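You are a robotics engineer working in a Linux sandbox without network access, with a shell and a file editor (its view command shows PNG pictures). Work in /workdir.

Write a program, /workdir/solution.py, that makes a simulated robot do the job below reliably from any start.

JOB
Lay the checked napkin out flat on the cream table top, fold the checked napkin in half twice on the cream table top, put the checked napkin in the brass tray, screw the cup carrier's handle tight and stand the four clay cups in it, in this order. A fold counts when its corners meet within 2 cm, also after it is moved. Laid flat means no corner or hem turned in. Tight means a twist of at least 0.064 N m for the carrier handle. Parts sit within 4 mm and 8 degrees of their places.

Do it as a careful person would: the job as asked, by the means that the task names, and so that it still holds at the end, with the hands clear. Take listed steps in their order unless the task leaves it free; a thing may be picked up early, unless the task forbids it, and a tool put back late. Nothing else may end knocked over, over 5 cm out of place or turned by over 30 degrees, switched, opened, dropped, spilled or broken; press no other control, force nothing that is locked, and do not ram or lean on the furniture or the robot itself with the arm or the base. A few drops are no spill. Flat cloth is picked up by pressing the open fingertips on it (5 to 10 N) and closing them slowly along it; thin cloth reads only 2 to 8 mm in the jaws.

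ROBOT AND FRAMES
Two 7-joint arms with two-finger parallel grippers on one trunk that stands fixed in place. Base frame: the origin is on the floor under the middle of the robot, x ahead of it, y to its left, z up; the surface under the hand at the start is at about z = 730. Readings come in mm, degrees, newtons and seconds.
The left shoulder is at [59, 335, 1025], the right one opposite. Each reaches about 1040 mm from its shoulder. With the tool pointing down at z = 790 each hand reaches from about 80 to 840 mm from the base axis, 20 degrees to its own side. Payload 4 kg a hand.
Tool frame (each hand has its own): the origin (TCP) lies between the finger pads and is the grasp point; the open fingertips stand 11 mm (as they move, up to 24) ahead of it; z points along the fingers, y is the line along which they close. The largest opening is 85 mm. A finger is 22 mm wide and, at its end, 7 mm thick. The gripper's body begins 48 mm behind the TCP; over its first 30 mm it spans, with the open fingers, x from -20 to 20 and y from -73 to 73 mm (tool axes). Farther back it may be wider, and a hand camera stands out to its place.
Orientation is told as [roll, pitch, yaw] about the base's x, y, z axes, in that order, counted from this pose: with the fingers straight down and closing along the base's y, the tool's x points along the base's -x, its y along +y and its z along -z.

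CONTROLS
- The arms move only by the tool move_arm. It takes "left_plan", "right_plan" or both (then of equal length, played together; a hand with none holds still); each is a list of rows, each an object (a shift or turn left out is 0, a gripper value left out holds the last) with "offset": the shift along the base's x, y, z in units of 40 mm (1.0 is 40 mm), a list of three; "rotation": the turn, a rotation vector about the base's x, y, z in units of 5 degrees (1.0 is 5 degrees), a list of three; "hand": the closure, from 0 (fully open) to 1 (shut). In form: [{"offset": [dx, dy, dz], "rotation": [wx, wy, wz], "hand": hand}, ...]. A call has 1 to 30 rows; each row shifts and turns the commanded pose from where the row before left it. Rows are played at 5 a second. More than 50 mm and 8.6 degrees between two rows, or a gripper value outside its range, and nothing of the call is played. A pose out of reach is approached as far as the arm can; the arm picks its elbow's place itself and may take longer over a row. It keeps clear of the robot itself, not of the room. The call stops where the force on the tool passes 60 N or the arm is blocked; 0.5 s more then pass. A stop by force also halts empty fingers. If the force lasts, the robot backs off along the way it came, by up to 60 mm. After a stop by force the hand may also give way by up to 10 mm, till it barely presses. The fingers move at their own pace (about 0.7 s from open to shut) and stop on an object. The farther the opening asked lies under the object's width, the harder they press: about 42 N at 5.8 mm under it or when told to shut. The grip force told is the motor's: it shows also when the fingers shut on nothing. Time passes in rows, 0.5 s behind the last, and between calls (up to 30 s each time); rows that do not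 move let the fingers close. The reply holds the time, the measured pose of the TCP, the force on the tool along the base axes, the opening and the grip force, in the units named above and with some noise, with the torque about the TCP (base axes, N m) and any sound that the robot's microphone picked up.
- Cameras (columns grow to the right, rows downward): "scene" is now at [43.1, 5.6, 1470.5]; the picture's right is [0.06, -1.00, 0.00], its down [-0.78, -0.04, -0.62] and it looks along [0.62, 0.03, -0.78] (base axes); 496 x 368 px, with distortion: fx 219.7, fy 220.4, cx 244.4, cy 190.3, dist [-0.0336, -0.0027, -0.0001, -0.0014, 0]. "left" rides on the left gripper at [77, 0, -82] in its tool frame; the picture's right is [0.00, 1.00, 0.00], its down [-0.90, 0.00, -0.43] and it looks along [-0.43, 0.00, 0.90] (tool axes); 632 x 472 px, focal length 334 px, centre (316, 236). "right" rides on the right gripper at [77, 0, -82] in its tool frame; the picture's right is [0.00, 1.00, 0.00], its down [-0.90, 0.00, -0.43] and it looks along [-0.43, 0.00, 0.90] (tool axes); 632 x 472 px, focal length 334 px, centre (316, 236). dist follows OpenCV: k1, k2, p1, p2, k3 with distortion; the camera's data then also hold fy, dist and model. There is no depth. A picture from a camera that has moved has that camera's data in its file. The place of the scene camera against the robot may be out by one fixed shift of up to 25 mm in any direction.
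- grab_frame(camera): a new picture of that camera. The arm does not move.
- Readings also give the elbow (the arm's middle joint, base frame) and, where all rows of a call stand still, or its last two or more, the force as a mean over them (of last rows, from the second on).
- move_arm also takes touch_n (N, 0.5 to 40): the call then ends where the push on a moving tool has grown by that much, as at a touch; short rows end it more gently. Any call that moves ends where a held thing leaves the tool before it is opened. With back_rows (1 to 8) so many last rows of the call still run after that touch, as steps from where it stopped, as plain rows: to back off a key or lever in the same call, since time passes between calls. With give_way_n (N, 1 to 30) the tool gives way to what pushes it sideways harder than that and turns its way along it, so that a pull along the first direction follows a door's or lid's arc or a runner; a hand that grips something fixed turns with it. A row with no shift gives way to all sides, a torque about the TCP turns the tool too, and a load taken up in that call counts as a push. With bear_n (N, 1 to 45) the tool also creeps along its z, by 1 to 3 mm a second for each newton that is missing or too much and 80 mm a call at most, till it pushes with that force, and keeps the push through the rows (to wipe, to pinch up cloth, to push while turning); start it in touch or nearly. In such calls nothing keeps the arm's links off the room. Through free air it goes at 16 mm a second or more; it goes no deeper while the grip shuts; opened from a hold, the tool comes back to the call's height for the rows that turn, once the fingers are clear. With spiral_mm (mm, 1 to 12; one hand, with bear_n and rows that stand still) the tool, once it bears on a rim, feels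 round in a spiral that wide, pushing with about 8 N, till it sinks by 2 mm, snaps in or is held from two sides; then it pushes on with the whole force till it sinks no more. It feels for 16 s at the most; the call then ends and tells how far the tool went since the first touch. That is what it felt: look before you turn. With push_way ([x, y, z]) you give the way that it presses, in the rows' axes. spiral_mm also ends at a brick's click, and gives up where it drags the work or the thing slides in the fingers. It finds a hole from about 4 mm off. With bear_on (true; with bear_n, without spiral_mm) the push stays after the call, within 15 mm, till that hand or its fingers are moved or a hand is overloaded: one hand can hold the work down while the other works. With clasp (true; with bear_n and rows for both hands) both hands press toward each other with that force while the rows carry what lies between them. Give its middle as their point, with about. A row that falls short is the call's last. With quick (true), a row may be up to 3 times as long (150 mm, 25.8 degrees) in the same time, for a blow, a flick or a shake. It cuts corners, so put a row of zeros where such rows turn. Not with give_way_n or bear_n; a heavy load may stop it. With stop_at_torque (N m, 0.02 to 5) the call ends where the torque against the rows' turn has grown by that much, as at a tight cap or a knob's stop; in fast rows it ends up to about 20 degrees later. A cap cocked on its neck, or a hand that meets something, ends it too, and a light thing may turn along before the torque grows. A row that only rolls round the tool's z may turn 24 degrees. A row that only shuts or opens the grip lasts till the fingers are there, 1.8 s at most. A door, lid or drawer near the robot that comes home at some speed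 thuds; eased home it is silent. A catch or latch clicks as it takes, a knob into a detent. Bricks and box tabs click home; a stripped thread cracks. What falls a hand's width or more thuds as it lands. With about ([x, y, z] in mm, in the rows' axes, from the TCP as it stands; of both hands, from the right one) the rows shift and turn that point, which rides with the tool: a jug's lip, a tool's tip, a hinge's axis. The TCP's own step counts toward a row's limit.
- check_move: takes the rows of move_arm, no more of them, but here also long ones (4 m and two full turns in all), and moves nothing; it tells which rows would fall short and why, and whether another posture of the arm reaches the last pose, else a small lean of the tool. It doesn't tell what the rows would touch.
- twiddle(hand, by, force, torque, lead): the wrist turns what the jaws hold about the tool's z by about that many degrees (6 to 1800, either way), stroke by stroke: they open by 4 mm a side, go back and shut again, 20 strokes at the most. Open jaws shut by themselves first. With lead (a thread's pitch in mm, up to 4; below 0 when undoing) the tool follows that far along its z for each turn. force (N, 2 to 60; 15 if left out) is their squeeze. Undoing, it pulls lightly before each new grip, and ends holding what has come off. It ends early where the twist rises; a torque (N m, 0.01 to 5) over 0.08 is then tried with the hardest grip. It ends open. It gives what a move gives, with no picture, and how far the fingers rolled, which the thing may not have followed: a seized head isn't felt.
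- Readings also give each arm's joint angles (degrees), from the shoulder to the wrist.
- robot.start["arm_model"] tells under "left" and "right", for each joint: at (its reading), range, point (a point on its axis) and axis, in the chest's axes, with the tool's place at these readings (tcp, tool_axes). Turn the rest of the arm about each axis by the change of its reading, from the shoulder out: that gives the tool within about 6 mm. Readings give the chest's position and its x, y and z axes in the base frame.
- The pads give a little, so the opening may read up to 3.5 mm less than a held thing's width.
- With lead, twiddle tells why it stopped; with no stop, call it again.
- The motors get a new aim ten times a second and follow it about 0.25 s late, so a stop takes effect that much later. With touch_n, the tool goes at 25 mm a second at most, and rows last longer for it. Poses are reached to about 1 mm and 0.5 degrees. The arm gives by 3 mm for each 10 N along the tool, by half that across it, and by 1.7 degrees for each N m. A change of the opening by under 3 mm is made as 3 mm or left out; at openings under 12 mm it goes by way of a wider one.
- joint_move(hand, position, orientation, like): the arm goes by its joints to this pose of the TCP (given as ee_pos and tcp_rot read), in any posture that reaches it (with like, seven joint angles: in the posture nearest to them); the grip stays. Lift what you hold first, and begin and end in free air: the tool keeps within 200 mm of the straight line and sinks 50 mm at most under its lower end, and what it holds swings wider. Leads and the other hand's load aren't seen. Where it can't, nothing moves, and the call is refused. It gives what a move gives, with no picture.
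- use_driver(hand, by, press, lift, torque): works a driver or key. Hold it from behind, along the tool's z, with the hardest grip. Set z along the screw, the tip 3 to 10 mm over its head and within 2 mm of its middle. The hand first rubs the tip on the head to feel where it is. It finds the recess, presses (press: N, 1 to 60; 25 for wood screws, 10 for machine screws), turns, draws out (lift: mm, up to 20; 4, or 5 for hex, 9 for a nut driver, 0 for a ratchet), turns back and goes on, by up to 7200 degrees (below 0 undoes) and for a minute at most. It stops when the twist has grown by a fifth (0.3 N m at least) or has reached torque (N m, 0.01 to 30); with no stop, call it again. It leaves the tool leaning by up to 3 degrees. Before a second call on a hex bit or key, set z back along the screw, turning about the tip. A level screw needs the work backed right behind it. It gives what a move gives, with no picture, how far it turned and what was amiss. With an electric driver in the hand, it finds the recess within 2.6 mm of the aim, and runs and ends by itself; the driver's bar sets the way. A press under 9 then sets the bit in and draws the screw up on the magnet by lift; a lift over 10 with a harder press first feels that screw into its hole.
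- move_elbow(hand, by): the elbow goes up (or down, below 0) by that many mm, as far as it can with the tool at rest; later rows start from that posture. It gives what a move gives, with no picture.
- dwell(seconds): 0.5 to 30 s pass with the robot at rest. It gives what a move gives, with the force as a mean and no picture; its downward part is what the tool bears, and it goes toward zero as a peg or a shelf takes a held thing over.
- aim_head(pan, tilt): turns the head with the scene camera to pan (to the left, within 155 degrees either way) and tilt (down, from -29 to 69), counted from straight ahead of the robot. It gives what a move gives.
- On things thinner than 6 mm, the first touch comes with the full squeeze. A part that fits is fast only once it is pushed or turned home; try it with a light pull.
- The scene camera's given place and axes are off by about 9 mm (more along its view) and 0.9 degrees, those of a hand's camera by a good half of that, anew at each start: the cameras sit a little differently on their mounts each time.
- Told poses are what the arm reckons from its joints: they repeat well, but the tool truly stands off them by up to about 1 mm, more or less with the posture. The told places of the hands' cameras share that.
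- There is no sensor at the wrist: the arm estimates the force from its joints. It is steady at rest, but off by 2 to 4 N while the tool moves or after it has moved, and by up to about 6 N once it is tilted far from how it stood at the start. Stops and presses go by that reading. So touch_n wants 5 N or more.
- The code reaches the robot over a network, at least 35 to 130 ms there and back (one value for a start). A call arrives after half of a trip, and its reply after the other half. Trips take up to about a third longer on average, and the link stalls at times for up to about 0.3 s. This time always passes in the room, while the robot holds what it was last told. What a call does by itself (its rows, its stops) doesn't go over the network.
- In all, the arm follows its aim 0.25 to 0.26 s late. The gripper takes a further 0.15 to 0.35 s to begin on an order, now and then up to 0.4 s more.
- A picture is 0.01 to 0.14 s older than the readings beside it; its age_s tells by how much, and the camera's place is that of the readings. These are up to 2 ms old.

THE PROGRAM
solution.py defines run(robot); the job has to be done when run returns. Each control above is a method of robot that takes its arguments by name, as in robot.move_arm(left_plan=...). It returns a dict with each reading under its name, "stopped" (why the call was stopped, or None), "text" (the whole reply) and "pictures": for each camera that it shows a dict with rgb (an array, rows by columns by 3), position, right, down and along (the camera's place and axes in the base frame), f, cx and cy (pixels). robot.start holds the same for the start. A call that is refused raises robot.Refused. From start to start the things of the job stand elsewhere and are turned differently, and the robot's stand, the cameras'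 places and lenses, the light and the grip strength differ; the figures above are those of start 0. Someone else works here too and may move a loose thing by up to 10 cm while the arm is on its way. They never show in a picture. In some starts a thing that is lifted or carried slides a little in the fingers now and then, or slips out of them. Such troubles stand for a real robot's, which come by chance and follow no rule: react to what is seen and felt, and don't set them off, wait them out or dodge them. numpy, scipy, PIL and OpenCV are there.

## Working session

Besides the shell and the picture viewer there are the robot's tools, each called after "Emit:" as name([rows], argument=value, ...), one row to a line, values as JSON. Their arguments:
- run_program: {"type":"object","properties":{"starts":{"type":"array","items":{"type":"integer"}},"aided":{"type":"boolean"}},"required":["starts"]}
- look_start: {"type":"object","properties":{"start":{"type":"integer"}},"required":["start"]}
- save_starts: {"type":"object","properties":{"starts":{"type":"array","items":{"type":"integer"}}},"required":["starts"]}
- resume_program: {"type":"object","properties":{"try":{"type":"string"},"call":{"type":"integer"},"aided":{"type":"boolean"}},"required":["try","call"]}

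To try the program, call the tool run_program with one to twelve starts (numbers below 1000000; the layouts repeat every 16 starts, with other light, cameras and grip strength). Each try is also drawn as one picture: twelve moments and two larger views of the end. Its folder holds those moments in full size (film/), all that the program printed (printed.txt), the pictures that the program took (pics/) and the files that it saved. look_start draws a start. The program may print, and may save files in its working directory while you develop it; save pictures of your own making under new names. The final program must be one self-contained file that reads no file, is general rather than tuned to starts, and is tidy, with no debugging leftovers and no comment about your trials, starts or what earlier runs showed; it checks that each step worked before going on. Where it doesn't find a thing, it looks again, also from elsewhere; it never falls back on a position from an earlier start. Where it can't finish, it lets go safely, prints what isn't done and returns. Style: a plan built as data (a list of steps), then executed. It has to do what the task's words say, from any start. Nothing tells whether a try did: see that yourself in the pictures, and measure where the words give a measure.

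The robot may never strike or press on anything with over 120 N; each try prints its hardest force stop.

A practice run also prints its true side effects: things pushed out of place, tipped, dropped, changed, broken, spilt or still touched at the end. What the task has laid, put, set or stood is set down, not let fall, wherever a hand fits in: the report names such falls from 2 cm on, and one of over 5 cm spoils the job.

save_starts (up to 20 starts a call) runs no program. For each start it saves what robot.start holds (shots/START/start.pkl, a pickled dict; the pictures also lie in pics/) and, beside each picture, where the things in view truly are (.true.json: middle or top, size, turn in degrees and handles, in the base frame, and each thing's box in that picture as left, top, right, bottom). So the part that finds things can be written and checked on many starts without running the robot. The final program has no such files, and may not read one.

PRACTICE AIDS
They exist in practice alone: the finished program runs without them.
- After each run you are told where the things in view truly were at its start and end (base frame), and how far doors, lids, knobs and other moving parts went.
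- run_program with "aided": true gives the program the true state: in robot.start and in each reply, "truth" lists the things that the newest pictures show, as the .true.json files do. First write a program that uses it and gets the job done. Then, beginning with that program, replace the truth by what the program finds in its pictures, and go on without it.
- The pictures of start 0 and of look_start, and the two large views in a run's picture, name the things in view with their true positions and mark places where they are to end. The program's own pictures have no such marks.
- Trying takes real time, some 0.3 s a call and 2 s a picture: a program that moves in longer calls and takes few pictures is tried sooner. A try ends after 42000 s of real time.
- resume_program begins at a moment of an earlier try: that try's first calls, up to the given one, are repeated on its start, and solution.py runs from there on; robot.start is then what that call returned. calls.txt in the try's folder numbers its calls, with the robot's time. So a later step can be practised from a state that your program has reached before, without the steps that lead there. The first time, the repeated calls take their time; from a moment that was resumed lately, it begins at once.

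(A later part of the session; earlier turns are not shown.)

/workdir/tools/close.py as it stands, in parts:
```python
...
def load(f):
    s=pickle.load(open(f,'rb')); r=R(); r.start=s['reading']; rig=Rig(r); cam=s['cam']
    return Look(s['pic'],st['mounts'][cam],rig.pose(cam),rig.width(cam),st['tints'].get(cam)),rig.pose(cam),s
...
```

```bash
cd /workdir; cat src/devjob.py src/devrun.py src/dev2.py tools/build.py tools/naps.py tools/shots.py tools/close.py src/header.txt; cat src/sight.py; cat runs/057_start130/printed.txt
```

```text
"""Runs the plan with logging (aided)."""
from devcar import *
import job
def nap_after(n,c,*a,**k):
    d=c.rig; t=d.truth.get('checked napkin',[None])[0]; save(c)
    o=f"[{d.n}] nap {n.spread:.2f} s{r0(side_lengths(n.quadrangle()))} b{r0(n.blunt())}"
    if t:
        k=np.array(t['own_corners']); D=lambda i,j:round(np.linalg.norm(k[i]-k[j])); g=sorted(D(i,j) for i,j in combinations(range(4),2))
        if g[-1]<70: o+=f" | GAP {g[-1]} {[[i]+r0(k[i]-[*k.mean(0)[:2],730]) for i in np.argsort(k[:,2]).tolist()]}"
        elif g[1]<40:
            f=sorted(range(4),key=lambda i:-k[i,0]); up=lambda p:sorted(p,key=lambda i:k[i,2]); a,b=up(f[:2]),up(f[2:])
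            o+=f" | top-bot far{a}{r0(k[a[1]]-k[a[0]])} near{b}{r0(k[b[1]]-k[b[0]])} len {D(a[0],b[0])}/{D(a[1],b[1])}"
        elif t['lies_open']>.9: o+=f" | {t['lies_open']} diag {D(0,2)}/{D(1,3)} {r0(k-c.table)}"
        else: o+=f" | {t['lies_open']}"
    log(o)
import devrun
devrun.NAP=nap_after
def logged(f):
    def g(c):
        f(c); save(c); log(f"[{c.rig.n}] t={c.rig.reading['time_s']:.0f} rt={time.time()-c.rig.t0:.0f} done {f.__name__}") if f.__name__ in LOUD else None
    return g
LOUD={'survey','lay_flat','fold_second','put_in_tray','set_handle','tighten','stand_cups'}
def go(c,first='calibrate',last='clear_hands',skip=()):
    names=[s.action.__name__ for s in job.PLAN]
    plan=[replace(s,tries=1 if s.action.__name__=='lay_flat' else min(s.tries,2) if 'fold' in s.aim else s.tries) for s in job.PLAN[:names.index(last)+1] if s.action.__name__ not in skip]
    job.lay_flat.__defaults__=(6,)
    W={s.action:logged(s.action) for s in plan}; begun=[False]
    def gate(f):
        def g(c):
            begun[0]|=f.__name__==first
            if begun[0]: W[f](c)
        return g
    G={f:gate(f) for f in W}
    job.execute(c,[replace(s,action=G[s.action],resume=s.resume and (lambda c,r=s.resume:G[r(c)])) for s in plan])
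    log('elbow room',round(c.wall()-c.rig.maxelbow))
"""Development wrapper: runs steps with logging; keeps the cell's state for resumed tries."""
import sys, traceback, copy, glob
from dev2 import *
import find, cell as cellmod, cloth
from cloth import *
def r0(a): return np.round(np.array(a,float)).astype(int).tolist()
def log(*a): print(*[str(x).replace(', ',',') for x in a],flush=True)
def wrapf(mod,name,after=None,before=None):
    f=getattr(mod,name)
    def g(*a,**k):
        if before: before(*a,**k)
        try: r=f(*a,**k)
        except Trouble:
            if after and getattr(after,'always',0): after(None,*a,**k)
            raise
        if after: after(r,*a,**k)
        return r
    setattr(mod,name,g)
def save(c):
    st={k:v for k,v in c.__dict__.items() if k not in('rig',)}
    pickle.dump({k:v for k,v in st.items() if k not in('last_look','napkin')},open('state.pkl','wb')); pickle.dump((c.mounts,c.rig.truth),open('mounts.pkl','wb'))
    os.makedirs('states',exist_ok=True); pickle.dump({k:v for k,v in st.items() if k not in('last_look','napkin')},open(f'states/{c.rig.n:03d}.pkl','wb'))
def nap_after(n,c,*a,**k):
    d=c.rig; t=d.truth.get('checked napkin',[None])[0]; save(c)
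    log(f"[{d.n}] t={d.reading['time_s']:.0f} rt={time.time()-d.t0:.0f} nap {n.spread:.2f} sides{r0(side_lengths(n.quadrangle()))} blunt{r0(n.blunt())}",
        f"box{r0(side_lengths(n.box())[:2])}",t and f"| {t['lies_open']} {r0(np.array(t['own_corners'])-c.table)} gaps{sorted(r0([np.linalg.norm(np.subtract(a,b)) for a,b in combinations(t['own_corners'],2)]))}")
def pinch_after(r,c,poses,*a,**k):
    d=c.rig
    if r and k.get('aim'): log('   aim',*[f"{s[0]}{np.round(r[s].tip-poses[s].tip,1)[:2].tolist()} at{np.round(d.pose(s).tip-r[s].tip,1).tolist()}" for s in r])
    pass; log('   pinch',*[f"{s[0]}{r0(p.tip[:2]-c.table[:2])} y{p.yaw%360:.0f} l{np.linalg.norm(p.lean):.0f} " for s,p in poses.items()],*d.grips[-4:]); d.grips=[]
pinch_after.always=1
NAP=nap_after
wrapf(cloth,'see_napkin',lambda *a,**k:NAP(*a,**k)); wrapf(cloth,'pinch',pinch_after)
def lay_after(r,c,poses,lead): log('   laid',lead,round(apart(c.rig.pose(LEFT).tip,c.rig.pose(RIGHT).tip)-14),f'rt{time.time()-c.rig.t0:.0f}')
wrapf(cloth,'lay_hem',lay_after)
def start(robot,state=None):
    c=Cell(DevRig(robot))
    if state: c.__dict__.update(pickle.load(open('/workdir/runs/'+state,'rb')))
    return c
def steps(c,*fs):
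    for f in fs:
        try: f(c)
        except Trouble as e: log('TROUBLE in',f.__name__,e); return False
        except Exception: traceback.print_exc(file=sys.stdout); return False
        save(c); log(f"[{c.rig.n}] t={c.rig.reading['time_s']:.0f} rt={time.time()-c.rig.t0:.0f} done {f.__name__}")
    return True
"""Development rig: logs calls, saves pictures with truth."""
import json, os, time, pickle
import numpy as np
from motion import *
def startno(): return int(os.getcwd().split('start')[-1].split('_')[0])
class DevRig(Rig):
    def __init__(s,robot):
        super().__init__(robot); s.n=0; s.maxelbow=0; s.tw=[]; s.grips=[]; s.truth={}; s.t0=time.time(); s.take(robot.start)
        if 'left_ee_pos' not in s.reading: s.call('dwell',seconds=0.5)
    def take(s,r):
        by={}
        for t in r.get('truth') or []: by.setdefault(t['name'],[]).append(t)
        s.truth.update(by)
    def call(s,control,**k):
        r=super().call(control,**k); s.n+=1; s.take(r)
        if s.n>4: s.maxelbow=max(s.maxelbow,s.reading['left_elbow'][1])
        if control=='move_arm' and any(p[-1].get('hand')==1.0 and len(p)<3 for q,p in k.items() if q.endswith('_plan')): s.grips.append(f"{r['time_s']%100:.1f}:"+'/'.join(f"{r[a+'_width']},{r[a+'_grasp_force']:.0f},{r[a+'_wrist_force'][2]:.0f}" for a in(LEFT,RIGHT)))
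        if control=='twiddle': s.tw.append(round(r['fingers rolled']))
        if r.get('stopped') and 'as was asked' not in r['stopped'] and 'torque asked' not in r['stopped']: print('  stopped:',r['stopped'][:150])
        for cam,p in r.get('pictures',{}).items():
            os.makedirs('shots',exist_ok=True)
            pickle.dump({'pic':p,'cam':cam,'truth':r.get('truth'),'reading':{k:v for k,v in s.reading.items() if k not in('pictures','text','truth','arm_model')}},open(f'shots/{s.n:03d}_{cam}.pkl','wb'))
        return r
    def move(s,*legs,**k):
        st=super().move(*legs,**k)
        off=max(np.linalg.norm(s.pose(a).tip-g.tip) for a,g in legs[-1].goals.items())
        if st and 'left the tool' in st: print('  SLIP at',[np.round(s.pose(a).tip).tolist() for a in legs[-1].goals],s.n)
        elif off>10 and not k: print('  SHORT by',round(off),[l[:300] for l in s.reading['text'].split('\n') if not l.startswith(('left_','right_','chest','head','time_s','truth'))][:3],[np.round(s.pose(a).tip).tolist() for a in(LEFT,RIGHT)],s.reading['left_joint angles'])
        return st
    def pic(s,cam): return s.call('grab_frame',camera=cam)['pictures'][cam]
    def thing(s,name): return s.truth[name][0]
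    def corners(s): return np.array(s.thing('checked napkin')['own_corners'])
    def show(s,tag,arms=(LEFT,RIGHT),nap=True):
        o=f"[{s.n}] t={s.reading['time_s']} rt={time.time()-s.t0:.0f} {tag}:"
        for a in arms:
            p=s.pose(a); r=s.reading
            o+=f" {a[0].upper()}{np.round(p.tip).astype(int).tolist()} y{p.yaw:.0f} l{np.linalg.norm(p.lean):.0f} w{r[a+'_width']} F{np.round(r[a+'_wrist_force']).astype(int).tolist()} j3={r[a+'_joint angles'][2]:.0f} ey={r[a+'_elbow'][1]:.0f}"
        if nap: o+=f" nap{s.corners().astype(int).tolist()} {s.thing('checked napkin')['lies_open']}"
        print(o.replace(', ',','))
"""Concatenates the modules into one self-contained file."""
import re,sys
MODS=['motion','sight','find','cell','cloth','carrier','job']
DOC=open('/workdir/src/header.txt').read()
body=[]
for m in MODS:
    s=open(f'/workdir/src/{m}.py').read()
    body.append(re.sub(r'^(from \S+ import .*|import .*)\n','',s,flags=re.M).strip('\n'))
out=DOC+'\n'+'\n\n\n'.join(body)+'\n'
path=sys.argv[1] if len(sys.argv)>1 else '/workdir/solution.py'
open(path,'w').write(out); compile(out,path,'exec')
names=re.findall(r'^(?:def|class) (\w+)',out,re.M); assert len(names)==len(set(names)),[n for n in names if names.count(n)>1]
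print(path,len(out.split('\n')),'lines')
import sys; sys.path.insert(0,'/workdir/tools')
from napview import *
import re
# usage: naps.py cols scale run[:n,n] ...
cols,k=int(sys.argv[1]),float(sys.argv[2]); ims=[]
for a in sys.argv[3:]:
    run,_,ns=a.partition(':'); st=pickle.load(open(f'/workdir/runs/{run}/state.pkl','rb'))
    ns=[int(n) for n in ns.split(',')] if ns else [int(m) for m in re.findall(r'^\[(\d+)\].*? nap ',open(f'/workdir/runs/{run}/printed.txt').read(),re.M)]
    for n in ns:
        l,T=look(run,n,st['tints']['right']); ims.append(draw(l,st['table'],T,k,(200,210),f'{run[-6:]} {n}'))
sheet(ims,cols)
import sys,glob,pickle,cv2,numpy as np
# usage: shots.py cols width [crop=x0,y0,x1,y1] run:n,n ...
cols,w=int(sys.argv[1]),int(sys.argv[2]); ims=[]; crop=None
for a in sys.argv[3:]:
    if a.startswith('crop='): crop=[int(v) for v in a[5:].split(',')]; continue
    run,_,ns=a.partition(':'); run=glob.glob(f'/workdir/runs/{run}*')[0]
    for f in ([glob.glob(f'{run}/shots/{int(n):03d}_*')[0] for n in ns.split(',')] if ns else sorted(glob.glob(run+'/shots/*'))):
        im=pickle.load(open(f,'rb'))['pic']['rgb'][...,::-1]
        if crop: im=im[crop[1]:crop[3],crop[0]:crop[2]]
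        h=int(w*im.shape[0]/im.shape[1]) if not ims else ims[0].shape[0]
        im=cv2.resize((255*(im/255)**.8).astype('u1'),(w,h),interpolation=cv2.INTER_CUBIC if w>im.shape[1] else cv2.INTER_AREA)
        cv2.putText(im,run.split('/')[-1][:3]+' '+f.split('/')[-1][:-4],(4,14),0,.45,(0,255,255),1); ims.append(im)
while len(ims)%cols: ims.append(ims[0]*0)
cv2.imwrite('/workdir/viz/a.png',np.vstack([np.hstack(ims[i:i+cols]) for i in range(0,len(ims),cols)]))
import sys,glob,pickle,cv2,numpy as np
sys.path.insert(0,'/workdir/src')
from find import *
# usage: close.py cols half scale state z run:n ...  rectified view round the fingertip (up = camera side), 10 mm ticks
cols,half,sc=int(sys.argv[1]),int(sys.argv[2]),float(sys.argv[3]); st=pickle.load(open('/workdir/runs/'+sys.argv[4],'rb')); z=float(sys.argv[5]); ims=[]
class R: pass
def load(f):
    s=pickle.load(open(f,'rb')); r=R(); r.start=s['reading']; rig=Rig(r); cam=s['cam']
    return Look(s['pic'],st['mounts'][cam],rig.pose(cam),rig.width(cam),st['tints'].get(cam)),rig.pose(cam),s
if __name__=='__main__':
  for a in sys.argv[6:]:
    run,_,ns=a.partition(':'); run=glob.glob(f'/workdir/runs/{run}*')[0]
    for n in ns.split(','):
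        look,pose,s=load(glob.glob(f'{run}/shots/{int(n):03d}_*')[0])
        g=np.arange(-half,half,1/sc); P=at_height(pose.tip,z)+g[:,None,None]*heading(pose.yaw)+g[None,:,None]*heading(pose.yaw+90)
        im=(255*(np.nan_to_num(sample(look.rgb,look.project(P)))/255)**.7).astype('u1')[...,::-1].copy()
        for t in range(-half//10*10,half,10):
            p=int((t+half)*sc); cv2.line(im,(0,p),(12,p),(255,0,0),1); cv2.putText(im,str(-t),(14,p+4),0,.4,(255,0,0),1); cv2.line(im,(p,0),(p,12 if t else 40),(255,0,0),1)
        cv2.putText(im,f"{run.split('/')[-1][:3]}:{n} {np.round(pose.tip,1)}",(50,28),0,.45,(0,255,255),1); ims.append(im)
  while len(ims)%cols: ims.append(ims[0]*0)
  cv2.imwrite('/workdir/viz/a.png',np.vstack([np.hstack(ims[i:i+cols]) for i in range(0,len(ims),cols)]))
"""Folds the napkin into the tray, screws the carrier's handle on and stands the four cups in the carrier.

All places come from the hand cameras. The napkin is laid flat hem by hem with both hands, and folded by
lifting its middle line and laying it down with both halves trailing. PLAN, at the end, lists the steps.
"""
from contextlib import suppress
from dataclasses import dataclass, replace
from itertools import permutations, product

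import cv2
import numpy as np
from scipy.ndimage import gaussian_filter1d, minimum_filter1d
from scipy.optimize import least_squares, linear_sum_assignment
from scipy.spatial.transform import Rotation
import cv2
import numpy as np
from scipy.ndimage import gaussian_filter1d, minimum_filter1d
from scipy.optimize import least_squares
from scipy.spatial.transform import Rotation

from motion import *

# --- Cameras ---


class View:
    """A picture with its camera; `mount` corrects the told place (shift and turn, camera axes)."""

    def __init__(self, picture, mount=np.zeros(6)):
        self.picture = picture
        self.rgb = np.asarray(picture["rgb"], np.float32)
        told = np.array([picture["right"], picture["down"], picture["along"]], float).T
        told = Rotation.from_matrix(told).as_matrix()
        self.position = np.array(picture["position"], float) + told @ mount[:3]
        self.axes = told @ Rotation.from_rotvec(mount[3:], degrees=True).as_matrix()
        self.focal = np.array([picture["f"], picture.get("fy", picture["f"])])
        self.centre = np.array([picture["cx"], picture["cy"]]) - 0.5
        self.lens = picture.get("dist")

    def project(self, points):
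        local = (np.asarray(points, float) - self.position) @ self.axes
        flat = local[..., :2] / np.maximum(local[..., 2:], 1e-3)
        if self.lens is not None:
            spread = np.minimum((flat ** 2).sum(-1, keepdims=True), 4)
            flat = flat * (1 + self.lens[0] * spread + self.lens[1] * spread ** 2)
        return flat * self.focal + self.centre


def sample(image, pixels, outside=np.nan):
    """The image's values at the pixels (..., 2)."""
    grid = np.asarray(pixels, np.float32).reshape(-1, pixels.shape[-2], 2)
    values = cv2.remap(image, grid, None, cv2.INTER_LINEAR, borderValue=(outside,) * 4)
    return values.reshape(pixels.shape[:-1] + image.shape[2:])


def edge_steps(image, pixels, normals, reach):
    """How far along each normal the image rises most steeply, and how steeply."""
    steps = np.arange(-reach - 1, reach + 1.1, 0.5)
    profile = sample(image, pixels[:, None] + steps[:, None] * normals[:, None])
    rise = np.nan_to_num(profile[:, 4:] - profile[:, :-4])
    best = np.clip(rise.argmax(1), 1, rise.shape[1] - 2)
    before, peak, after = (rise[np.arange(len(best)), best + k] for k in (-1, 0, 1))
    fine = np.clip((after - before) / np.maximum(4 * peak - 2 * before - 2 * after, 1e-6), -1, 1)
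    return steps[2:-2][best] + 0.5 * fine, peak


def fit_edges(image, outline, guess, spread, contrast, reaches=(6, 3, 2)):
    """Fits parameters so that the outline lies on the image's edges. outline(parameters) gives
    the pixels and their normals toward the higher side; spread is how far each parameter may
    stray. Returns the parameters and the share of the outline that lies on an edge."""
    fitted = np.array(guess, float)
    for reach in reaches:
        pixels, normals = outline(fitted)
        steps, rises = edge_steps(image, pixels, normals, reach)
        weights = np.clip(rises / contrast, 0, 1) ** 2
        found = pixels + steps[:, None] * normals

        def misses(parameters):
            return ((outline(parameters)[0] - found) * normals).sum(1)

        fitted = least_squares(lambda p: np.r_[weights * misses(p), (p - guess) / spread * 0.3],
                               fitted, loss="cauchy", f_scale=reach / 4, x_scale=spread, max_nfev=12).x
    return fitted, float(np.mean((np.abs(misses(fitted)) < 1.2) & (weights > 0.5)))


def edge_pixels(view, points, along, higher):
    """Pixels of edge points, and their normals toward the side that `higher` points to."""
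    pixels = view.project(points)
    tangents = view.project(points + along) - pixels
    normals = tangents[:, ::-1] * [1, -1] / np.linalg.norm(tangents, axis=1, keepdims=True)
    sides = np.sign(((view.project(points + higher) - pixels) * normals).sum(1, keepdims=True))
    return pixels, normals * sides


def open_finger_edges():
    """Points on the edges of the fully opened fingers (tool axes), with the edges' directions
    and the directions toward their brighter sides."""
    edges = [((10.9, 43.8, -22), (10.9, 43.8, 5), (0, 1, 0), 12),
             ((10.9, 49.1, -22), (10.9, 49.1, 2), (0, -1, 0), 12),
             ((10.9, 44.8, -25.8), (10.9, 48.1, -25.8), (0, 0, 1), 6),
             ((-10.85, 42.5, -16), (-10.85, 42.5, 6), (-1, 0, 0), 12),
             ((6, 42.5, 11.45), (-6, 42.5, 11.45), (0, 0, 1), 8),
             ((8, 42.5, -25.7), (-8, 42.5, -25.7), (0, 0, 1), 8)]
    rows = [np.array([point, unit(np.subtract(end, start)), brighter]) * [1, finger, 1]
            for finger in (1, -1) for start, end, brighter, count in edges
            for point in np.linspace(start, end, count)]
    return np.array(rows).transpose(1, 0, 2)


def brightness(view):
    return np.log(cv2.GaussianBlur(view.rgb.mean(2), (0, 0), 0.8) + 8)


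def find_mount(picture, pose):
    """How a hand camera truly sits, from where it sees its open fingers; None if unsure."""
    points, along, brighter = open_finger_edges() @ pose.axes().T
    points += pose.tcp()
    view = View(picture)
    image = brightness(view)
    normals = 3 * edge_pixels(view, points, along, brighter)[1]
    shifts = np.mgrid[-14:15, -14:15, -24:25:2].reshape(3, -1).T
    pixels = view.project(points - (shifts @ view.axes.T)[:, None])
    rises = np.nan_to_num(sample(image, pixels + normals) - sample(image, pixels - normals))
    guess = np.r_[shifts[np.clip(rises, -0.25, 0.25).sum(1).argmax()], 0, 0, 0]
    mount, share = fit_edges(image, lambda m: edge_pixels(View(picture, m), points, along, brighter),
                             guess, np.array([3, 3, 6, 0.4, 0.4, 0.4]), 0.15, (5, 3, 2))
    return mount if share > 0.75 else None
[6] t=20 rt=53 done survey
[14] nap 0.18 s[114,192,101,222] b[26,7,19,6] | 0.18
   pinch l[-17,42] y192 l0  r[-106,-125] y110 l0  48.6:2.4,10,8/2.8,4,6 50.4:2.0,28,1/2.0,27,0
   laid 1 330 rt518
[27] nap 0.41 s[122,318,194,339] b[20,21,2,2] | 0.42
   pinch l[-117,-37] y161 l0  r[-8,-312] y251 l0  82.0:2.4,5,5/2.8,4,7 83.9:1.6,28,3/2.0,28,-1
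   laid -1 295 rt829
[39] nap 0.93 s[314,323,326,324] b[0,3,5,3] | 0.94 diag 475/453 [[37,58,6],[-298,42,2],[-291,-286,5],[32,-268,1]]
   pinch l[18,47] y227 l0  r[16,-252] y134 l12  13.9:2.4,6,8/1.6,28,6 16.2:2.0,28,2/1.6,28,6
   laid 1 296 rt1158
[51] nap 0.95 s[321,325,324,333] b[3,3,1,2] | 0.96 diag 476/461 [[50,52,7],[-280,40,1],[-274,-297,3],[55,-276,1]]
[51] t=130 rt=1167 done lay_flat
   aim l[5.6,0.6] at[0.9,-0.6,1.4] r[5.2,-3.8] at[2.0,1.5,2.0]
   pinch l[-114,35] y271 l0  r[-108,-274] y271 l0  41.3:1.6,28,8/1.6,28,7
[62] nap 0.48 s[332,159,332,164] b[3,1,1,0] | top-bot far[1,0][-3,-1,5] near[2,3][0,13,1] len 337/334
   aim l[0.7,-9.3] at[1.5,-1.4,1.9] r[0.3,-3.1] at[1.7,1.5,2.2]
   pinch l[-123,-10] y270 l0  r[-125,-170] y90 l0  69.0:2.4,27,8/6.4,7,8
  stopped: stopped in row 4 (right hand): the held thing left the tool; the commanded pose is now the measured one
  SLIP at [[548.0, 93.0, 868.0], [546.0, -63.0, 866.0]] 69
Could not fold the napkin in half again: the arm was stopped: stopped in row 4 (right hand): the held thing left the tool; the commanded pose is now the measured one.
[74] nap 0.16 s[111,153,170,185] b[24,10,17,9] | GAP 52 [[2,-8,17,1],[3,8,25,4],[1,13,-27,5],[0,-13,-16,12]]
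[78] nap 0.16 s[111,151,168,184] b[23,10,16,9] | GAP 52 [[2,-8,17,1],[3,8,25,4],[1,13,-27,5],[0,-13,-16,12]]
   pinch l[9,-20] y199 l0  r[-170,-85] y211 l0  99.2:3.2,28,8/2.8,27,8
   laid 1 214 rt1913
[90] nap 0.19 s[255,240,151,16] b[3,35,1,1] | top-bot far[1,0][28,-3,10] near[2,3][-131,113,10] len 15/209
   pinch l[43,-20] y65 l0  r[-106,-109] y222 l12  30.7:2.4,28,7/2.4,5,7 32.7:2.4,27,7/2.0,28,0
   laid -1 214 rt2192
[103] nap 0.28 s[289,146,156,168] b[2,19,15,19] | 0.28
   pinch l[-96,-5] y187 l0  r[-265,-210] y258 l0  64.3:6.4,12,9/2.4,28,8
   laid 1 330 rt2409
[115] nap 0.40 s[331,330,55,240] b[27,0,14,2] | 0.42
   pinch l[31,55] y49 l0  r[-188,-129] y193 l0  96.1:1.6,28,9/2.4,5,7 97.9:1.6,28,9/2.0,28,-1
   laid -1 297 rt2633
[128] nap 0.83 s[326,323,295,274] b[3,11,12,1] | 0.84
   pinch l[-22,46] y242 l0  r[17,-241] y149 l0  26.4:3.2,3,9/2.8,11,8 33.2:2.4,4,1/1.6,27,1 34.7:2.0,28,1/1.6,28,2
   laid 1 285 rt2993
[142] nap 0.95 s[326,316,323,336] b[2,1,2,6] | 0.96 diag 470/463 [[53,38,8],[-277,38,1],[-275,-298,5],[55,-285,5]]
   pinch l[36,24] y226 l0  r[39,-271] y162 l24  63.1:2.4,6,7/2.4,5,8 65.3:2.0,28,2/1.6,28,-0
   laid 1 295 rt3232
[154] nap 0.95 s[326,317,323,335] b[3,1,0,6] | 0.95 diag 470/464 [[54,43,9],[-275,47,1],[-277,-290,5],[52,-282,3]]
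[154] t=380 rt=3238 done lay_flat
   aim l[5.3,1.6] at[1.8,-0.5,1.7] r[4.9,-4.8] at[1.1,-0.2,2.0]
   pinch l[-110,34] y270 l0  r[-112,-272] y270 l0  92.8:2.4,4,7/1.6,27,9 94.9:1.6,28,1/1.6,28,9
[166] nap 0.49 s[331,162,331,167] b[4,2,1,0] | top-bot far[1,0][-6,-4,3] near[2,3][0,14,2] len 335/329
   aim l[1.5,0.9] at[1.4,-1.5,2.4] r[1.9,-2.3] at[1.4,0.6,1.8]
   pinch l[-124,-9] y268 l0  r[-129,-172] y88 l0  21.4:4.8,3,8/6.0,12,9 23.3:2.0,28,1/6.0,11,9
[177] nap 0.25 s[164,165,168,178] b[7,5,3,4] | GAP 23 [[0,1,0,1],[1,-3,4,4],[2,4,-12,9],[3,-3,8,14]]
[177] t=435 rt=3638 done fold_second
[185] nap 0.26 s[164,166,168,179] b[7,4,3,4] | GAP 23 [[0,1,0,1],[1,-3,4,4],[2,4,-12,9],[3,-3,8,14]]
   pinch l[-49,33] y270 l16  r[-49,-105] y90 l18  62.2:2.4,28,0/3.2,28,6
[194] nap 0.25 s[163,166,168,177] b[10,1,4,6] | GAP 25 [[0,-2,2,5],[1,-8,9,5],[2,4,-12,9],[3,7,1,18]]
[194] t=476 rt=3800 done put_in_tray
  [204] carrier False [([-192,225,23],74,0)] h [([-44,140,63],-117,0)]
  [206] carrier False [([-192,225,23],74,0)] h [([-44,140,63],-117,0)]
  [211] take handle L[-44,140,100] y170 l-0 w26.8 er225 err[0.7,-0.0]
  [215] lower -0.2 L[-192,225,137] y180 l0 w26.8 er187 carr err[0.6,-0.1] -0.3
[217] t=509 rt=3871 done set_handle
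  twist 0.11 [130,130,130,130,130,130,130,130,22]
  twist 0.07 [130,130,130,130,130,130,130,130,22,0]
  twist 0.37 [130,130,130,130,130,130,130,130,22,0,0]
[249] t=666 rt=4153 done tighten
  [251] cups 4 loose 4 lying False
  [253] take ea cup L[50,403,108] y220 l-12 w71.2 er217 None
Could not stand the four cups in the carrier: it does not stand where it was seen.
  [256] cups 4 loose 4 lying False
  [259] take ea cup L[19,254,39] y150 l-12 w55.6 er207 err[0.8,0.2]
  [263] lower 1.7 L[-215,277,50] y160 l-12 w54.4 er189 carr err[0.4,0.5] -0.2
  [267] take ea cup L[-164,412,40] y130 l12 w56.4 er174 err[0.5,0.1]
  [271] lower 0.4 L[-141,255,48] y160 l12 w56.4 er258 carr err[0.6,0.5] -0.3
  [275] take ea cup L[2,337,38] y160 l-12 w56.4 er167 err[1.0,1.0]
  [279] lower -1.0 L[-244,203,47] y250 l-12 w56.0 er378 carr err[0.0,0.5] -0.4
  [283] take ea cup L[-42,420,40] y130 l18 w56.4 er195 err[0.8,0.3]
  [287] lower 0.1 L[-168,178,49] y120 l18 w56.4 er331 carr err[-0.2,1.5] -0.1
  [292] cups 4 loose 0 lying False
[292] t=754 rt=4336 done stand_cups
The job is done.
elbow room 162
```

```bash
cd /workdir
for r in runs/04[1-9]* runs/05[0-6]*; do echo "== $r"; grep -E -B2 "top-bot|GAP" $r/printed.txt 2>/dev/null | grep -E "top-bot|GAP|pinch|aim|diag" | cut -c1-170 | awk '!s[$0]++' | head -12; done; cat runs/057_start139/printed.txt | cut -c1-200
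```

```text
== runs/041_start119
   pinch l[-241,-136] y143 l0 w2.3 f7 r[-131,-317] y231 l0 w2.6 f8
[102] nap 0.19 s[247,230,8,128] b[17,1,6,8] | top-bot far[3,0][203,-1,39] near[2,1][3,-51,16] len 27/207
[105] nap 0.19 s[248,230,8,127] b[17,2,7,8] | top-bot far[3,0][203,-1,39] near[2,1][3,-51,16] len 27/207
== runs/041_start16
   pinch l[-113,35] y271 l0 w7.1 f17 r[-107,-276] y271 l0 w6.8 f21
[56] nap 0.48 s[332,162,334,163] b[3,7,2,1] | top-bot far[1,0][8,9,7] near[2,3][6,7,4] len 330/332
== runs/042_start16
== runs/043_start16
   pinch l[-79,-14] y275 l0 w6.5 f16 r[-53,-307] y275 l0 w6.8 f16
[22] nap 0.47 s[339,159,329,158] b[6,7,1,3] | top-bot far[1,0][-10,-6,8] near[2,3][-7,1,6] len 335/332
   pinch l[-126,-14] y269 l0 w2.5 f14 r[-128,-149] y89 l0 w3.1 f5
[31] nap 0.25 s[176,165,166,167] b[11,1,6,4] | GAP 27 [[0,6,-7,1],[1,-12,13,3],[2,7,-6,5],[3,-2,0,10]]
[39] nap 0.25 s[177,165,165,167] b[11,1,6,4] | GAP 27 [[0,6,-7,1],[1,-12,13,3],[2,7,-6,5],[3,-2,0,10]]
== runs/044_start16
== runs/045_start16
[22] nap 0.24 s[172,162,157,160] b[5,9,7,4] | GAP 39 [[3,-10,0,1],[1,-11,-6,2],[2,24,12,4],[0,-2,-4,11]]
== runs/046_start1
[70] nap 0.25 s[293,111,206,139] b[13,1,28,22] | top-bot far[3,2][3,0,1] near[0,1][-3,12,5] len 138/136
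   pinch l[2,-6] y168 l0 w3.5 f11 r[-231,-132] y235 l0 w2.9 f13
[81] nap 0.30 s[179,369,144,209] b[1,36,2,5] | top-bot far[1,0][1,-5,2] near[3,2][0,23,3] len 264/289
   pinch l[-78,31] y140 l0 w2.4 f6 r[32,-261] y276 l0 w1.9 f34
[91] nap 0.34 s[101,282,156,320] b[4,15,10,12] | top-bot far[1,0][-4,-6,3] near[3,2][14,12,16] len 260/276
   pinch l[-160,23] y49 l0 w4.0 f8 r[-243,-255] y99 l0 w2.4 f6
[102] nap 0.46 s[156,327,160,329] b[13,14,10,8] | top-bot far[1,0][33,-9,3] near[3,2][6,17,5] len 300/328
== runs/046_start9
== runs/047_start1
   pinch l[-130,40] y270 l0  r[-130,-265] y270 l0  10.7:3.5,4,8/3.5,4,9 13.3:1.9,34,0/1.9,32,-0
[52] nap 0.48 s[338,161,329,161] b[9,3,4,4] | top-bot far[1,0][10,1,5] near[2,3][9,-4,5] len 333/334
== runs/048_start16
   pinch l[-124,-12] y269 l0  r[-128,-150] y89 l0  61.8:1.9,17,8/1.6,39,6 63.8:1.6,38,1/1.6,39,6
[12] nap 0.27 s[175,168,164,186] b[19,7,1,4] | GAP 30 [[0,-6,11,1],[2,6,-14,2],[1,-10,11,6],[3,12,-9,8]]
[20] nap 0.27 s[175,168,164,186] b[19,7,1,5] | GAP 30 [[0,-6,11,1],[2,6,-14,2],[1,-10,11,6],[3,12,-9,8]]
   pinch l[-49,23] y269 l34  r[-51,-118] y89 l22  0.7:1.6,39,6/1.9,39,2
[29] nap 0.26 s[169,165,164,187] b[16,2,2,7] | GAP 33 [[0,-8,12,5],[2,6,-13,7],[1,-9,13,9],[3,12,-12,13]]
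== runs/049_start16
== runs/050_start16
== runs/051_start16
[17] nap 0.26 s[174,166,170,166] b[5,3,1,0] | GAP 23 [[0,12,-7,1],[1,-6,6,1],[2,-6,0,5],[3,0,2,10]]
== runs/052_start16
[13] nap 0.26 s[173,165,170,167] b[5,2,1,1] | GAP 22 [[0,12,-8,1],[1,-6,4,1],[2,-7,0,5],[3,0,2,11]]
== runs/053_start16
[18] nap 0.26 s[174,165,170,169] b[6,3,1,1] | GAP 24 [[0,14,-8,1],[1,-5,4,1],[2,-8,1,5],[3,0,3,11]]
== runs/054_start16
[16] nap 0.21 s[160,123,190,185] b[24,10,23,8] | GAP 29 [[0,0,11,0],[2,-2,-6,4],[1,-3,10,6],[3,6,-16,10]]
== runs/055_start16
[18] nap 0.25 s[165,166,164,178] b[5,2,1,4] | GAP 22 [[0,2,-6,1],[1,2,-9,5],[2,-3,2,10],[3,-2,12,12]]
== runs/056_start1
   aim l[4.9,2.9] at[1.3,-0.7,1.9] r[4.5,0.1] at[1.5,0.4,1.6]
   pinch l[-132,39] y270 l0  r[-131,-264] y270 l0  10.9:6.7,14,10/1.6,34,7
[12] nap 0.47 s[336,161,325,160] b[4,6,4,2] | top-bot far[1,0][6,4,4] near[2,3][6,9,2] len 334/334
   aim l[-0.2,-8.9] at[1.4,-1.8,2.4] r[-4.6,-2.0] at[1.4,0.2,1.9]
   pinch l[-123,-14] y270 l0  r[-122,-173] y90 l0  37.5:2.9,15,8/1.9,13,7 39.2:2.4,34,2/1.6,34,1
[23] nap 0.25 s[167,164,167,169] b[1,2,2,9] | GAP 12 [[0,1,1,1],[1,-2,3,1],[2,-3,-3,5],[3,5,0,10]]
[31] nap 0.25 s[165,164,167,168] b[1,3,2,10] | GAP 12 [[0,1,1,1],[1,-2,3,1],[2,-3,-3,5],[3,5,0,10]]
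   pinch l[-50,37] y268 l16  r[-55,-99] y88 l16  77.1:2.4,34,6/2.4,34,4
[40] nap 0.24 s[162,165,163,163] b[0,1,1,8] | GAP 14 [[0,-1,-2,5],[1,-2,0,7],[2,-4,-2,12],[3,6,2,16]]
[6] t=21 rt=54 done survey
[14] nap 0.15 s[80,204,81,204] b[3,2,1,8] | 0.16
   pinch l[-54,36] y216 l0  r[-74,-144] y137 l0  47.7:3.2,6,8/3.2,5,7 49.4:2.4,29,0/2.0,29,2
   laid 1 330 rt539
[27] nap 0.44 s[106,379,221,286] b[13,13,15,2] | 0.45
   pinch l[-121,-31] y152 l0  r[-15,-310] y252 l0  80.9:2.0,3,6/2.4,4,8 83.3:1.5,30,-0/2.0,29,1
   laid -1 296 rt880
[39] nap 0.93 s[317,329,320,323] b[0,5,1,0] | 0.94 diag 468/454 [[32,58,9],[-293,50,2],[-295,-277,9],[28,-271,1]]
   pinch l[21,46] y226 l0  r[14,-256] y134 l0  10.4:2.4,4,6/1.2,4,7 12.4:2.0,30,2/0.0,24,0
Taking the napkin again: the napkin is not in both hands.
[48] nap 0.93 s[314,327,322,329] b[2,3,0,3] | 0.94 diag 468/455 [[35,56,9],[-291,51,2],[-294,-277,9],[29,-273,1]]
   pinch l[-276,37] y135 l0  r[-279,-264] y223 l0  33.8:3.2,3,6/2.7,4,7 36.3:1.5,30,-0/2.0,30,-1
   laid -1 295 rt1360
[60] nap 0.93 s[316,334,318,325] b[2,3,5,2] | 0.94 diag 470/458 [[28,62,6],[-299,45,2],[-295,-279,10],[32,-271,1]]
   pinch l[16,48] y221 l0  r[17,-256] y137 l0  62.9:2.4,4,6/1.2,2,8 65.7:2.0,30,1/0.0,24,0
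Taking the napkin again: the napkin is not in both hands.
[69] nap 0.94 s[316,330,321,328] b[2,4,3,1] | 0.95 diag 469/456 [[30,59,7],[-295,47,2],[-292,-282,9],[32,-271,1]]
   pinch l[18,46] y223 l0  r[18,-257] y137 l0  80.1:2.0,30,6/0.0,25,7
Taking the napkin again: the napkin is not in both hands.
[77] nap 0.93 s[319,327,316,330] b[2,4,1,2] | 0.93 diag 470/456 [[34,59,8],[-292,48,2],[-289,-282,9],[35,-270,1]]
Could not lay the napkin out flat: the napkin does not lie flat.
Not done: lay the napkin out flat; fold the napkin in half; fold the napkin in half again; draw the tray up; put the napkin in the tray; slide the tray back to its place; make room round the carrier; 
elbow room 167
```

```bash
cd /workdir; python3 - <<'E'
import pickle
s=pickle.load(open('runs/057_start130/shots/177_right.pkl','rb'))
for t in s['truth']:
    if 'napkin' in t['name']: print(t)
E
python3 tools/shots.py 3 520 crop=100,40,532,380 057_start130:62,166,177,194,154 057_start139:39
```

```text
{'name': 'checked napkin', 'centre': [543.0, 74.0, 734.0], 'corners': [[620.0, -9.0, 742.0], [620.0, 160.0, 741.0], [464.0, 161.0, 731.0], [468.0, -20.0, 739.0]], 'top_z': 749.0, 'own_corners': [[465.0, -7.0, 731.0], [461.0, -4.0, 734.0], [468.0, -20.0, 739.0], [461.0, 1.0, 744.0]], 'lies_open': 0.26}
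```

View /workdir/viz/a.png

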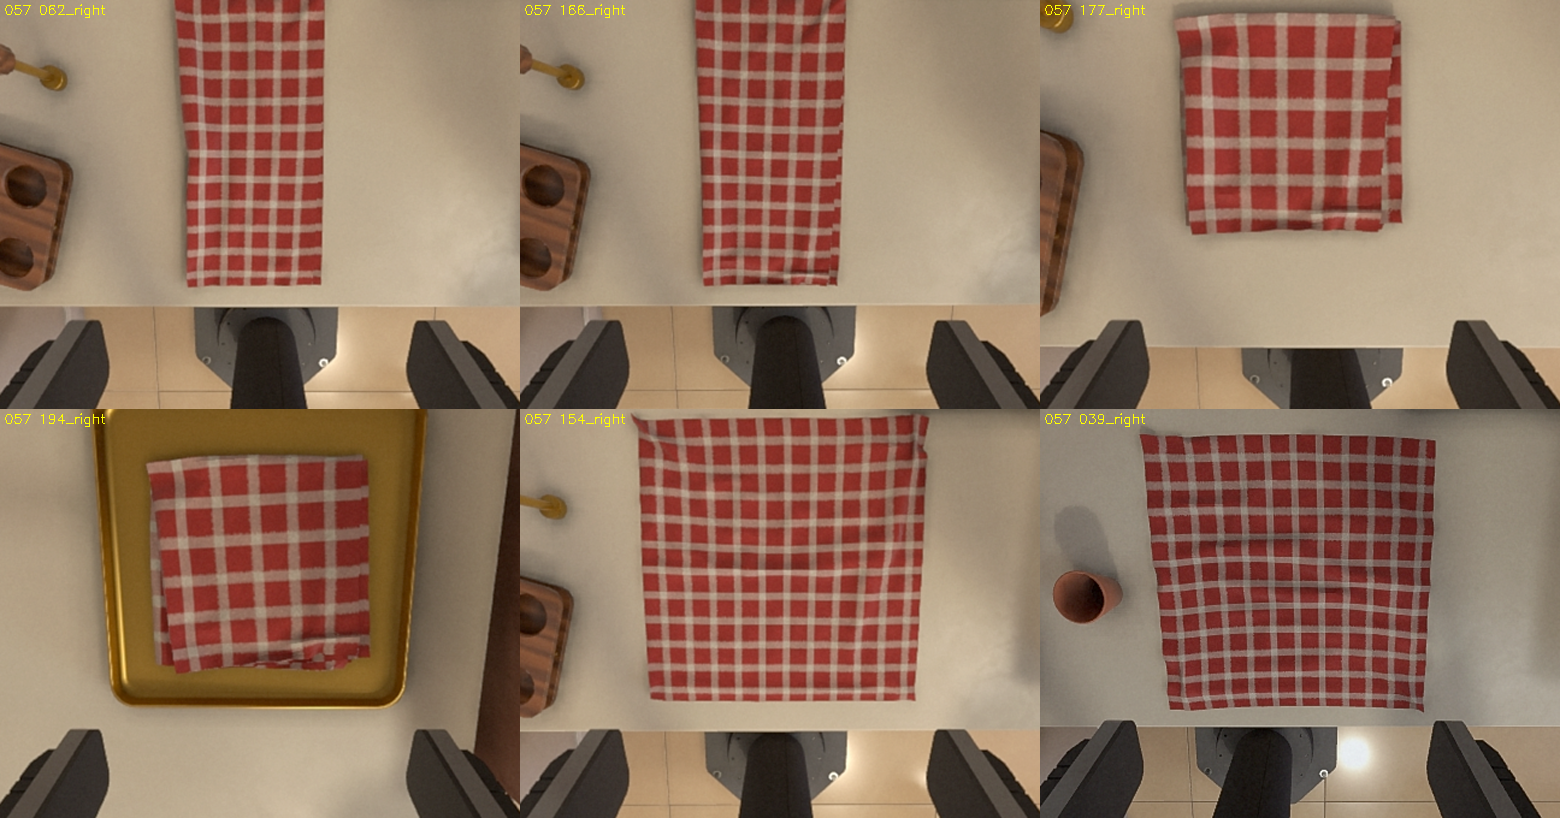

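```bash
cd /workdir; cat > tools/folds.py <<'E'
import sys,glob,pickle,numpy as np
from itertools import combinations
# prints napkin truth (flat / strip / packet) for each saved shot where it changes
for run in sys.argv[1:]:
  for d in sorted(glob.glob(f'/workdir/runs/{run}*')):
    last=None
    for f in sorted(glob.glob(d+'/shots/*.pkl')):
        s=pickle.load(open(f,'rb')); t=[t for t in s.get('truth') or [] if 'napkin' in t['name']]
        if not t: continue
        k=np.array(t[0]['own_corners']); 
        if k[:,2].max()>765 or (last is not None and np.abs(k-last).max()<2.5): continue
        last=k; D=lambda i,j:round(np.linalg.norm(k[i]-k[j])); g=sorted(D(i,j) for i,j in combinations(range(4),2)); r=lambda a:np.round(a).astype(int).tolist()
        tag=d.split('/')[-1]+':'+f.split('/')[-1][:3]
        if g[-1]<70: print(tag,'PACKET',g[-1],*[f"{i}:{r(k[i]-[*k.mean(0)[:2],730])}".replace(' ','') for i in np.argsort(k[:,2])])
        elif g[1]<40 and g[2]>300:
            o=sorted(range(4),key=lambda i:-k[i,0]); up=lambda p:sorted(p,key=lambda i:k[i,2]); a,b=up(o[:2]),up(o[2:])
            print(tag,'strip far',a,r(k[a[1]]-k[a[0]]),'near',b,r(k[b[1]]-k[b[0]]))
        elif t[0]['lies_open']>.92:
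            c=k.mean(0); fl=int(np.argmax((k-c)@[1,1,0])); print(tag,'flat',t[0]['lies_open'],'far-left',fl,'s',round((D(fl,(fl+2)%4)-D((fl+1)%4,(fl+3)%4))*.707,1))
E
python3 tools/folds.py 026 027 028 029 03[0-4] 04 05[0-7]
```

```text
026_start3:034 flat 0.93 far-left 3 s -38.2
026_start3:045 flat 0.93 far-left 0 s 17.7
026_start3:054 flat 0.96 far-left 0 s 8.5
026_start7:042 flat 0.96 far-left 3 s -9.9
026_start7:051 flat 0.93 far-left 3 s -11.3
027_start4:037 flat 0.95 far-left 0 s 12.7
027_start4:047 flat 0.97 far-left 0 s 9.2
027_start4:056 strip far [1, 0] [5, -8, 6] near [2, 3] [10, -12, 2]
027_start4:064 PACKET 29 0:[8,-11,1] 1:[2,4,4] 2:[-10,11,4] 3:[0,-3,7]
027_start4:080 PACKET 28 0:[4,-12,5] 1:[2,2,8] 2:[-8,12,8] 3:[2,-2,10]
028_start5:037 flat 0.93 far-left 0 s 13.4
028_start5:047 flat 0.96 far-left 0 s 2.8
028_start5:057 strip far [1, 0] [6, 8, 8] near [2, 3] [10, -2, 4]
028_start5:066 PACKET 22 0:[2,-2,1] 1:[-4,4,5] 2:[-8,4,6] 3:[10,-6,8]
028_start5:083 PACKET 54 1:[-1,-2,7] 2:[2,-3,7] 0:[-21,21,9] 3:[19,-16,9]
029_start5:001 strip far [1, 0] [6, 8, 8] near [2, 3] [10, -2, 4]
029_start5:013 PACKET 22 0:[0,2,1] 1:[-6,4,5] 2:[-7,2,6] 3:[12,-8,8]
030_start5:001 strip far [1, 0] [6, 8, 8] near [2, 3] [10, -2, 4]
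030_start5:005 strip far [1, 0] [5, 8, 6] near [2, 3] [10, -1, 4]
030_start5:013 PACKET 15 0:[-1,6,1] 1:[-3,2,4] 2:[-3,-2,4] 3:[7,-6,7]
031_start5:001 strip far [1, 0] [6, 8, 8] near [2, 3] [10, -2, 4]
032_start5:001 PACKET 15 0:[-1,6,1] 1:[-3,2,4] 2:[-3,-2,4] 3:[7,-6,7]
032_start5:005 PACKET 24 0:[-8,9,1] 2:[0,-4,4] 1:[-2,1,5] 3:[10,-6,7]
032_start5:008 PACKET 24 0:[-7,9,1] 2:[-1,-4,4] 1:[-2,1,5] 3:[10,-6,8]
032_start5:014 PACKET 26 0:[-9,11,2] 2:[0,-6,3] 1:[-2,2,4] 3:[10,-7,6]
033_start5:001 PACKET 15 0:[-1,6,1] 1:[-3,2,4] 2:[-3,-2,4] 3:[7,-6,7]
033_start5:005 PACKET 16 0:[-3,4,1] 2:[-2,-2,5] 1:[-4,2,6] 3:[9,-5,7]
033_start5:008 PACKET 17 0:[-3,4,1] 1:[-4,2,5] 2:[-3,-2,5] 3:[9,-5,8]
033_start5:014 PACKET 24 0:[-9,4,3] 2:[1,-2,4] 3:[13,-4,7] 1:[-6,2,8]
034_start5:001 PACKET 15 0:[-1,6,1] 1:[-3,2,4] 2:[-3,-2,4] 3:[7,-6,7]
034_start5:005 PACKET 20 0:[-5,6,1] 2:[-2,-3,5] 1:[-3,2,6] 3:[10,-6,7]
034_start5:008 PACKET 20 0:[-5,7,1] 2:[-2,-3,4] 1:[-3,2,5] 3:[9,-6,8]
034_start5:014 PACKET 19 0:[-4,7,1] 1:[-2,2,5] 2:[-3,-3,5] 3:[9,-5,8]
041_start16:036 flat 0.94 far-left 0 s 15.6
041_start16:046 flat 0.96 far-left 0 s 9.2
041_start16:056 strip far [1, 0] [8, 9, 7] near [2, 3] [6, 7, 4]
042_start16:001 strip far [1, 0] [8, 9, 7] near [2, 3] [6, 7, 4]
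042_start16:005 strip far [1, 0] [3, 5, 9] near [2, 3] [6, 6, 4]
042_start16:008 strip far [1, 0] [4, 6, 9] near [2, 3] [6, 6, 4]
042_start16:015 strip far [1, 0] [-3, 0, 10] near [2, 3] [2, 8, 4]
042_start16:022 strip far [1, 0] [-8, -3, 7] near [2, 3] [2, 7, 4]
042_start16:029 strip far [1, 0] [-7, -3, 7] near [2, 3] [-2, 9, 3]
042_start16:036 strip far [1, 0] [-6, -1, 11] near [2, 3] [-1, 9, 3]
043_start16:001 flat 0.96 far-left 0 s 9.2
043_start16:022 strip far [1, 0] [-10, -6, 8] near [2, 3] [-7, 1, 6]
043_start16:031 PACKET 27 0:[6,-7,1] 1:[-12,13,3] 2:[7,-6,5] 3:[-2,0,10]
044_start16:001 PACKET 27 0:[6,-7,1] 1:[-12,13,3] 2:[7,-6,5] 3:[-2,0,10]
044_start16:006 PACKET 26 0:[-2,-2,1] 1:[0,7,1] 2:[2,-3,11] 3:[0,-2,25]
044_start16:008 PACKET 26 0:[5,-6,1] 1:[-10,12,1] 2:[8,-6,4] 3:[-2,0,9]
044_start16:013 PACKET 22 1:[6,8,1] 0:[-3,-2,4] 2:[0,-2,15] 3:[-3,-4,18]
044_start16:015 PACKET 20 0:[4,-4,1] 1:[-6,10,1] 2:[5,-4,9] 3:[-2,-2,10]
045_start16:001 strip far [1, 0] [8, 9, 7] near [2, 3] [6, 7, 4]
045_start16:006 strip far [1, 0] [0, 2, 3] near [2, 3] [7, 5, 4]
045_start16:017 PACKET 35 3:[-12,-1,1] 1:[-5,-6,4] 2:[21,11,4] 0:[-5,-4,9]
045_start16:020 PACKET 39 3:[-10,0,1] 1:[-11,-6,2] 2:[24,12,4] 0:[-2,-4,11]
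046_start1:046 flat 0.93 far-left 3 s -5.7
046_start1:056 flat 0.96 far-left 2 s 13.4
046_start9:036 flat 0.94 far-left 0 s 21.2
046_start9:078 flat 0.95 far-left 3 s -29.0
047_start1:040 flat 0.95 far-left 0 s 12.7
047_start1:052 strip far [1, 0] [10, 1, 5] near [2, 3] [9, -4, 5]
048_start16:001 strip far [1, 0] [8, 9, 7] near [2, 3] [6, 7, 4]
048_start16:012 PACKET 30 0:[-6,11,1] 2:[6,-14,2] 1:[-10,11,6] 3:[12,-9,8]
048_start16:029 PACKET 33 0:[-8,12,5] 2:[6,-13,7] 1:[-9,13,9] 3:[12,-12,13]
049_start16:001 strip far [1, 0] [8, 9, 7] near [2, 3] [6, 7, 4]
050_start16:001 strip far [1, 0] [8, 9, 7] near [2, 3] [6, 7, 4]
050_start16:007 strip far [1, 0] [4, 7, 7] near [2, 3] [6, 6, 4]
051_start16:001 strip far [1, 0] [8, 9, 7] near [2, 3] [6, 7, 4]
051_start16:006 strip far [1, 0] [7, 9, 8] near [2, 3] [6, 6, 4]
051_start16:008 strip far [1, 0] [6, 8, 7] near [2, 3] [5, 6, 4]
051_start16:010 strip far [1, 0] [6, 8, 7] near [2, 3] [6, 6, 4]
051_start16:017 PACKET 23 0:[12,-7,1] 1:[-6,6,1] 2:[-6,0,5] 3:[0,2,10]
052_start16:001 strip far [1, 0] [8, 9, 7] near [2, 3] [6, 7, 4]
052_start16:013 PACKET 22 0:[12,-8,1] 1:[-6,4,1] 2:[-7,0,5] 3:[0,2,11]
053_start16:001 strip far [1, 0] [8, 9, 7] near [2, 3] [6, 7, 4]
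053_start16:011 PACKET 32 1:[10,4,7] 2:[-12,0,7] 0:[16,-5,15] 3:[-15,0,18]
053_start16:012 PACKET 32 1:[10,4,7] 2:[-12,0,8] 0:[16,-5,15] 3:[-14,1,19]
053_start16:014 PACKET 28 0:[17,-6,1] 1:[-3,4,1] 2:[-10,0,5] 3:[-5,3,11]
053_start16:018 PACKET 24 0:[14,-8,1] 1:[-5,4,1] 2:[-8,1,5] 3:[0,3,11]
054_start16:001 strip far [1, 0] [8, 9, 7] near [2, 3] [6, 7, 4]
054_start16:009 PACKET 55 1:[-7,6,-25] 2:[-7,-12,-25] 3:[-6,-19,-17] 0:[19,25,5]
054_start16:012 PACKET 50 1:[-7,6,-10] 2:[-9,-10,-7] 3:[-1,-22,-1] 0:[16,26,1]
054_start16:016 PACKET 29 0:[0,11,0] 2:[-2,-6,4] 1:[-3,10,6] 3:[6,-16,10]
055_start16:001 strip far [1, 0] [8, 9, 7] near [2, 3] [6, 7, 4]
055_start16:011 PACKET 33 2:[-12,1,7] 0:[16,-3,8] 3:[-14,10,9] 1:[10,-9,14]
055_start16:012 PACKET 32 0:[16,-4,8] 2:[-12,2,8] 3:[-13,10,10] 1:[10,-8,14]
055_start16:014 PACKET 27 0:[12,-4,1] 1:[5,-7,5] 2:[-7,1,7] 3:[-9,11,8]
055_start16:018 PACKET 22 0:[2,-6,1] 1:[2,-9,5] 2:[-3,2,10] 3:[-2,12,12]
056_start1:001 flat 0.95 far-left 0 s 12.7
056_start1:012 strip far [1, 0] [6, 4, 4] near [2, 3] [6, 9, 2]
056_start1:023 PACKET 12 0:[1,1,1] 1:[-2,3,1] 2:[-3,-3,5] 3:[5,0,10]
056_start1:040 PACKET 14 0:[-1,-2,5] 1:[-2,0,7] 2:[-4,-2,12] 3:[6,2,16]
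057_start130:039 flat 0.94 far-left 0 s 15.6
057_start130:051 flat 0.96 far-left 0 s 10.6
057_start130:062 strip far [1, 0] [-3, -1, 5] near [2, 3] [0, 13, 1]
057_start130:074 PACKET 52 2:[-8,17,1] 3:[8,25,4] 1:[13,-27,5] 0:[-13,-16,12]
057_start130:142 flat 0.96 far-left 0 s 4.9
057_start130:154 flat 0.95 far-left 0 s 4.2
057_start130:166 strip far [1, 0] [-6, -4, 3] near [2, 3] [0, 14, 2]
057_start130:177 PACKET 23 0:[1,0,1] 1:[-3,4,4] 2:[4,-12,9] 3:[-3,8,14]
057_start130:194 PACKET 25 0:[-2,2,5] 1:[-8,9,5] 2:[4,-12,9] 3:[7,1,18]
057_start130:202 PACKET 25 0:[-2,2,5] 1:[-7,10,5] 2:[3,-13,9] 3:[7,1,18]
057_start139:039 flat 0.94 far-left 0 s 9.9
057_start139:048 flat 0.94 far-left 0 s 9.2
057_start139:060 flat 0.94 far-left 0 s 8.5
057_start139:069 flat 0.95 far-left 0 s 9.2
057_start139:077 flat 0.93 far-left 0 s 9.9
```

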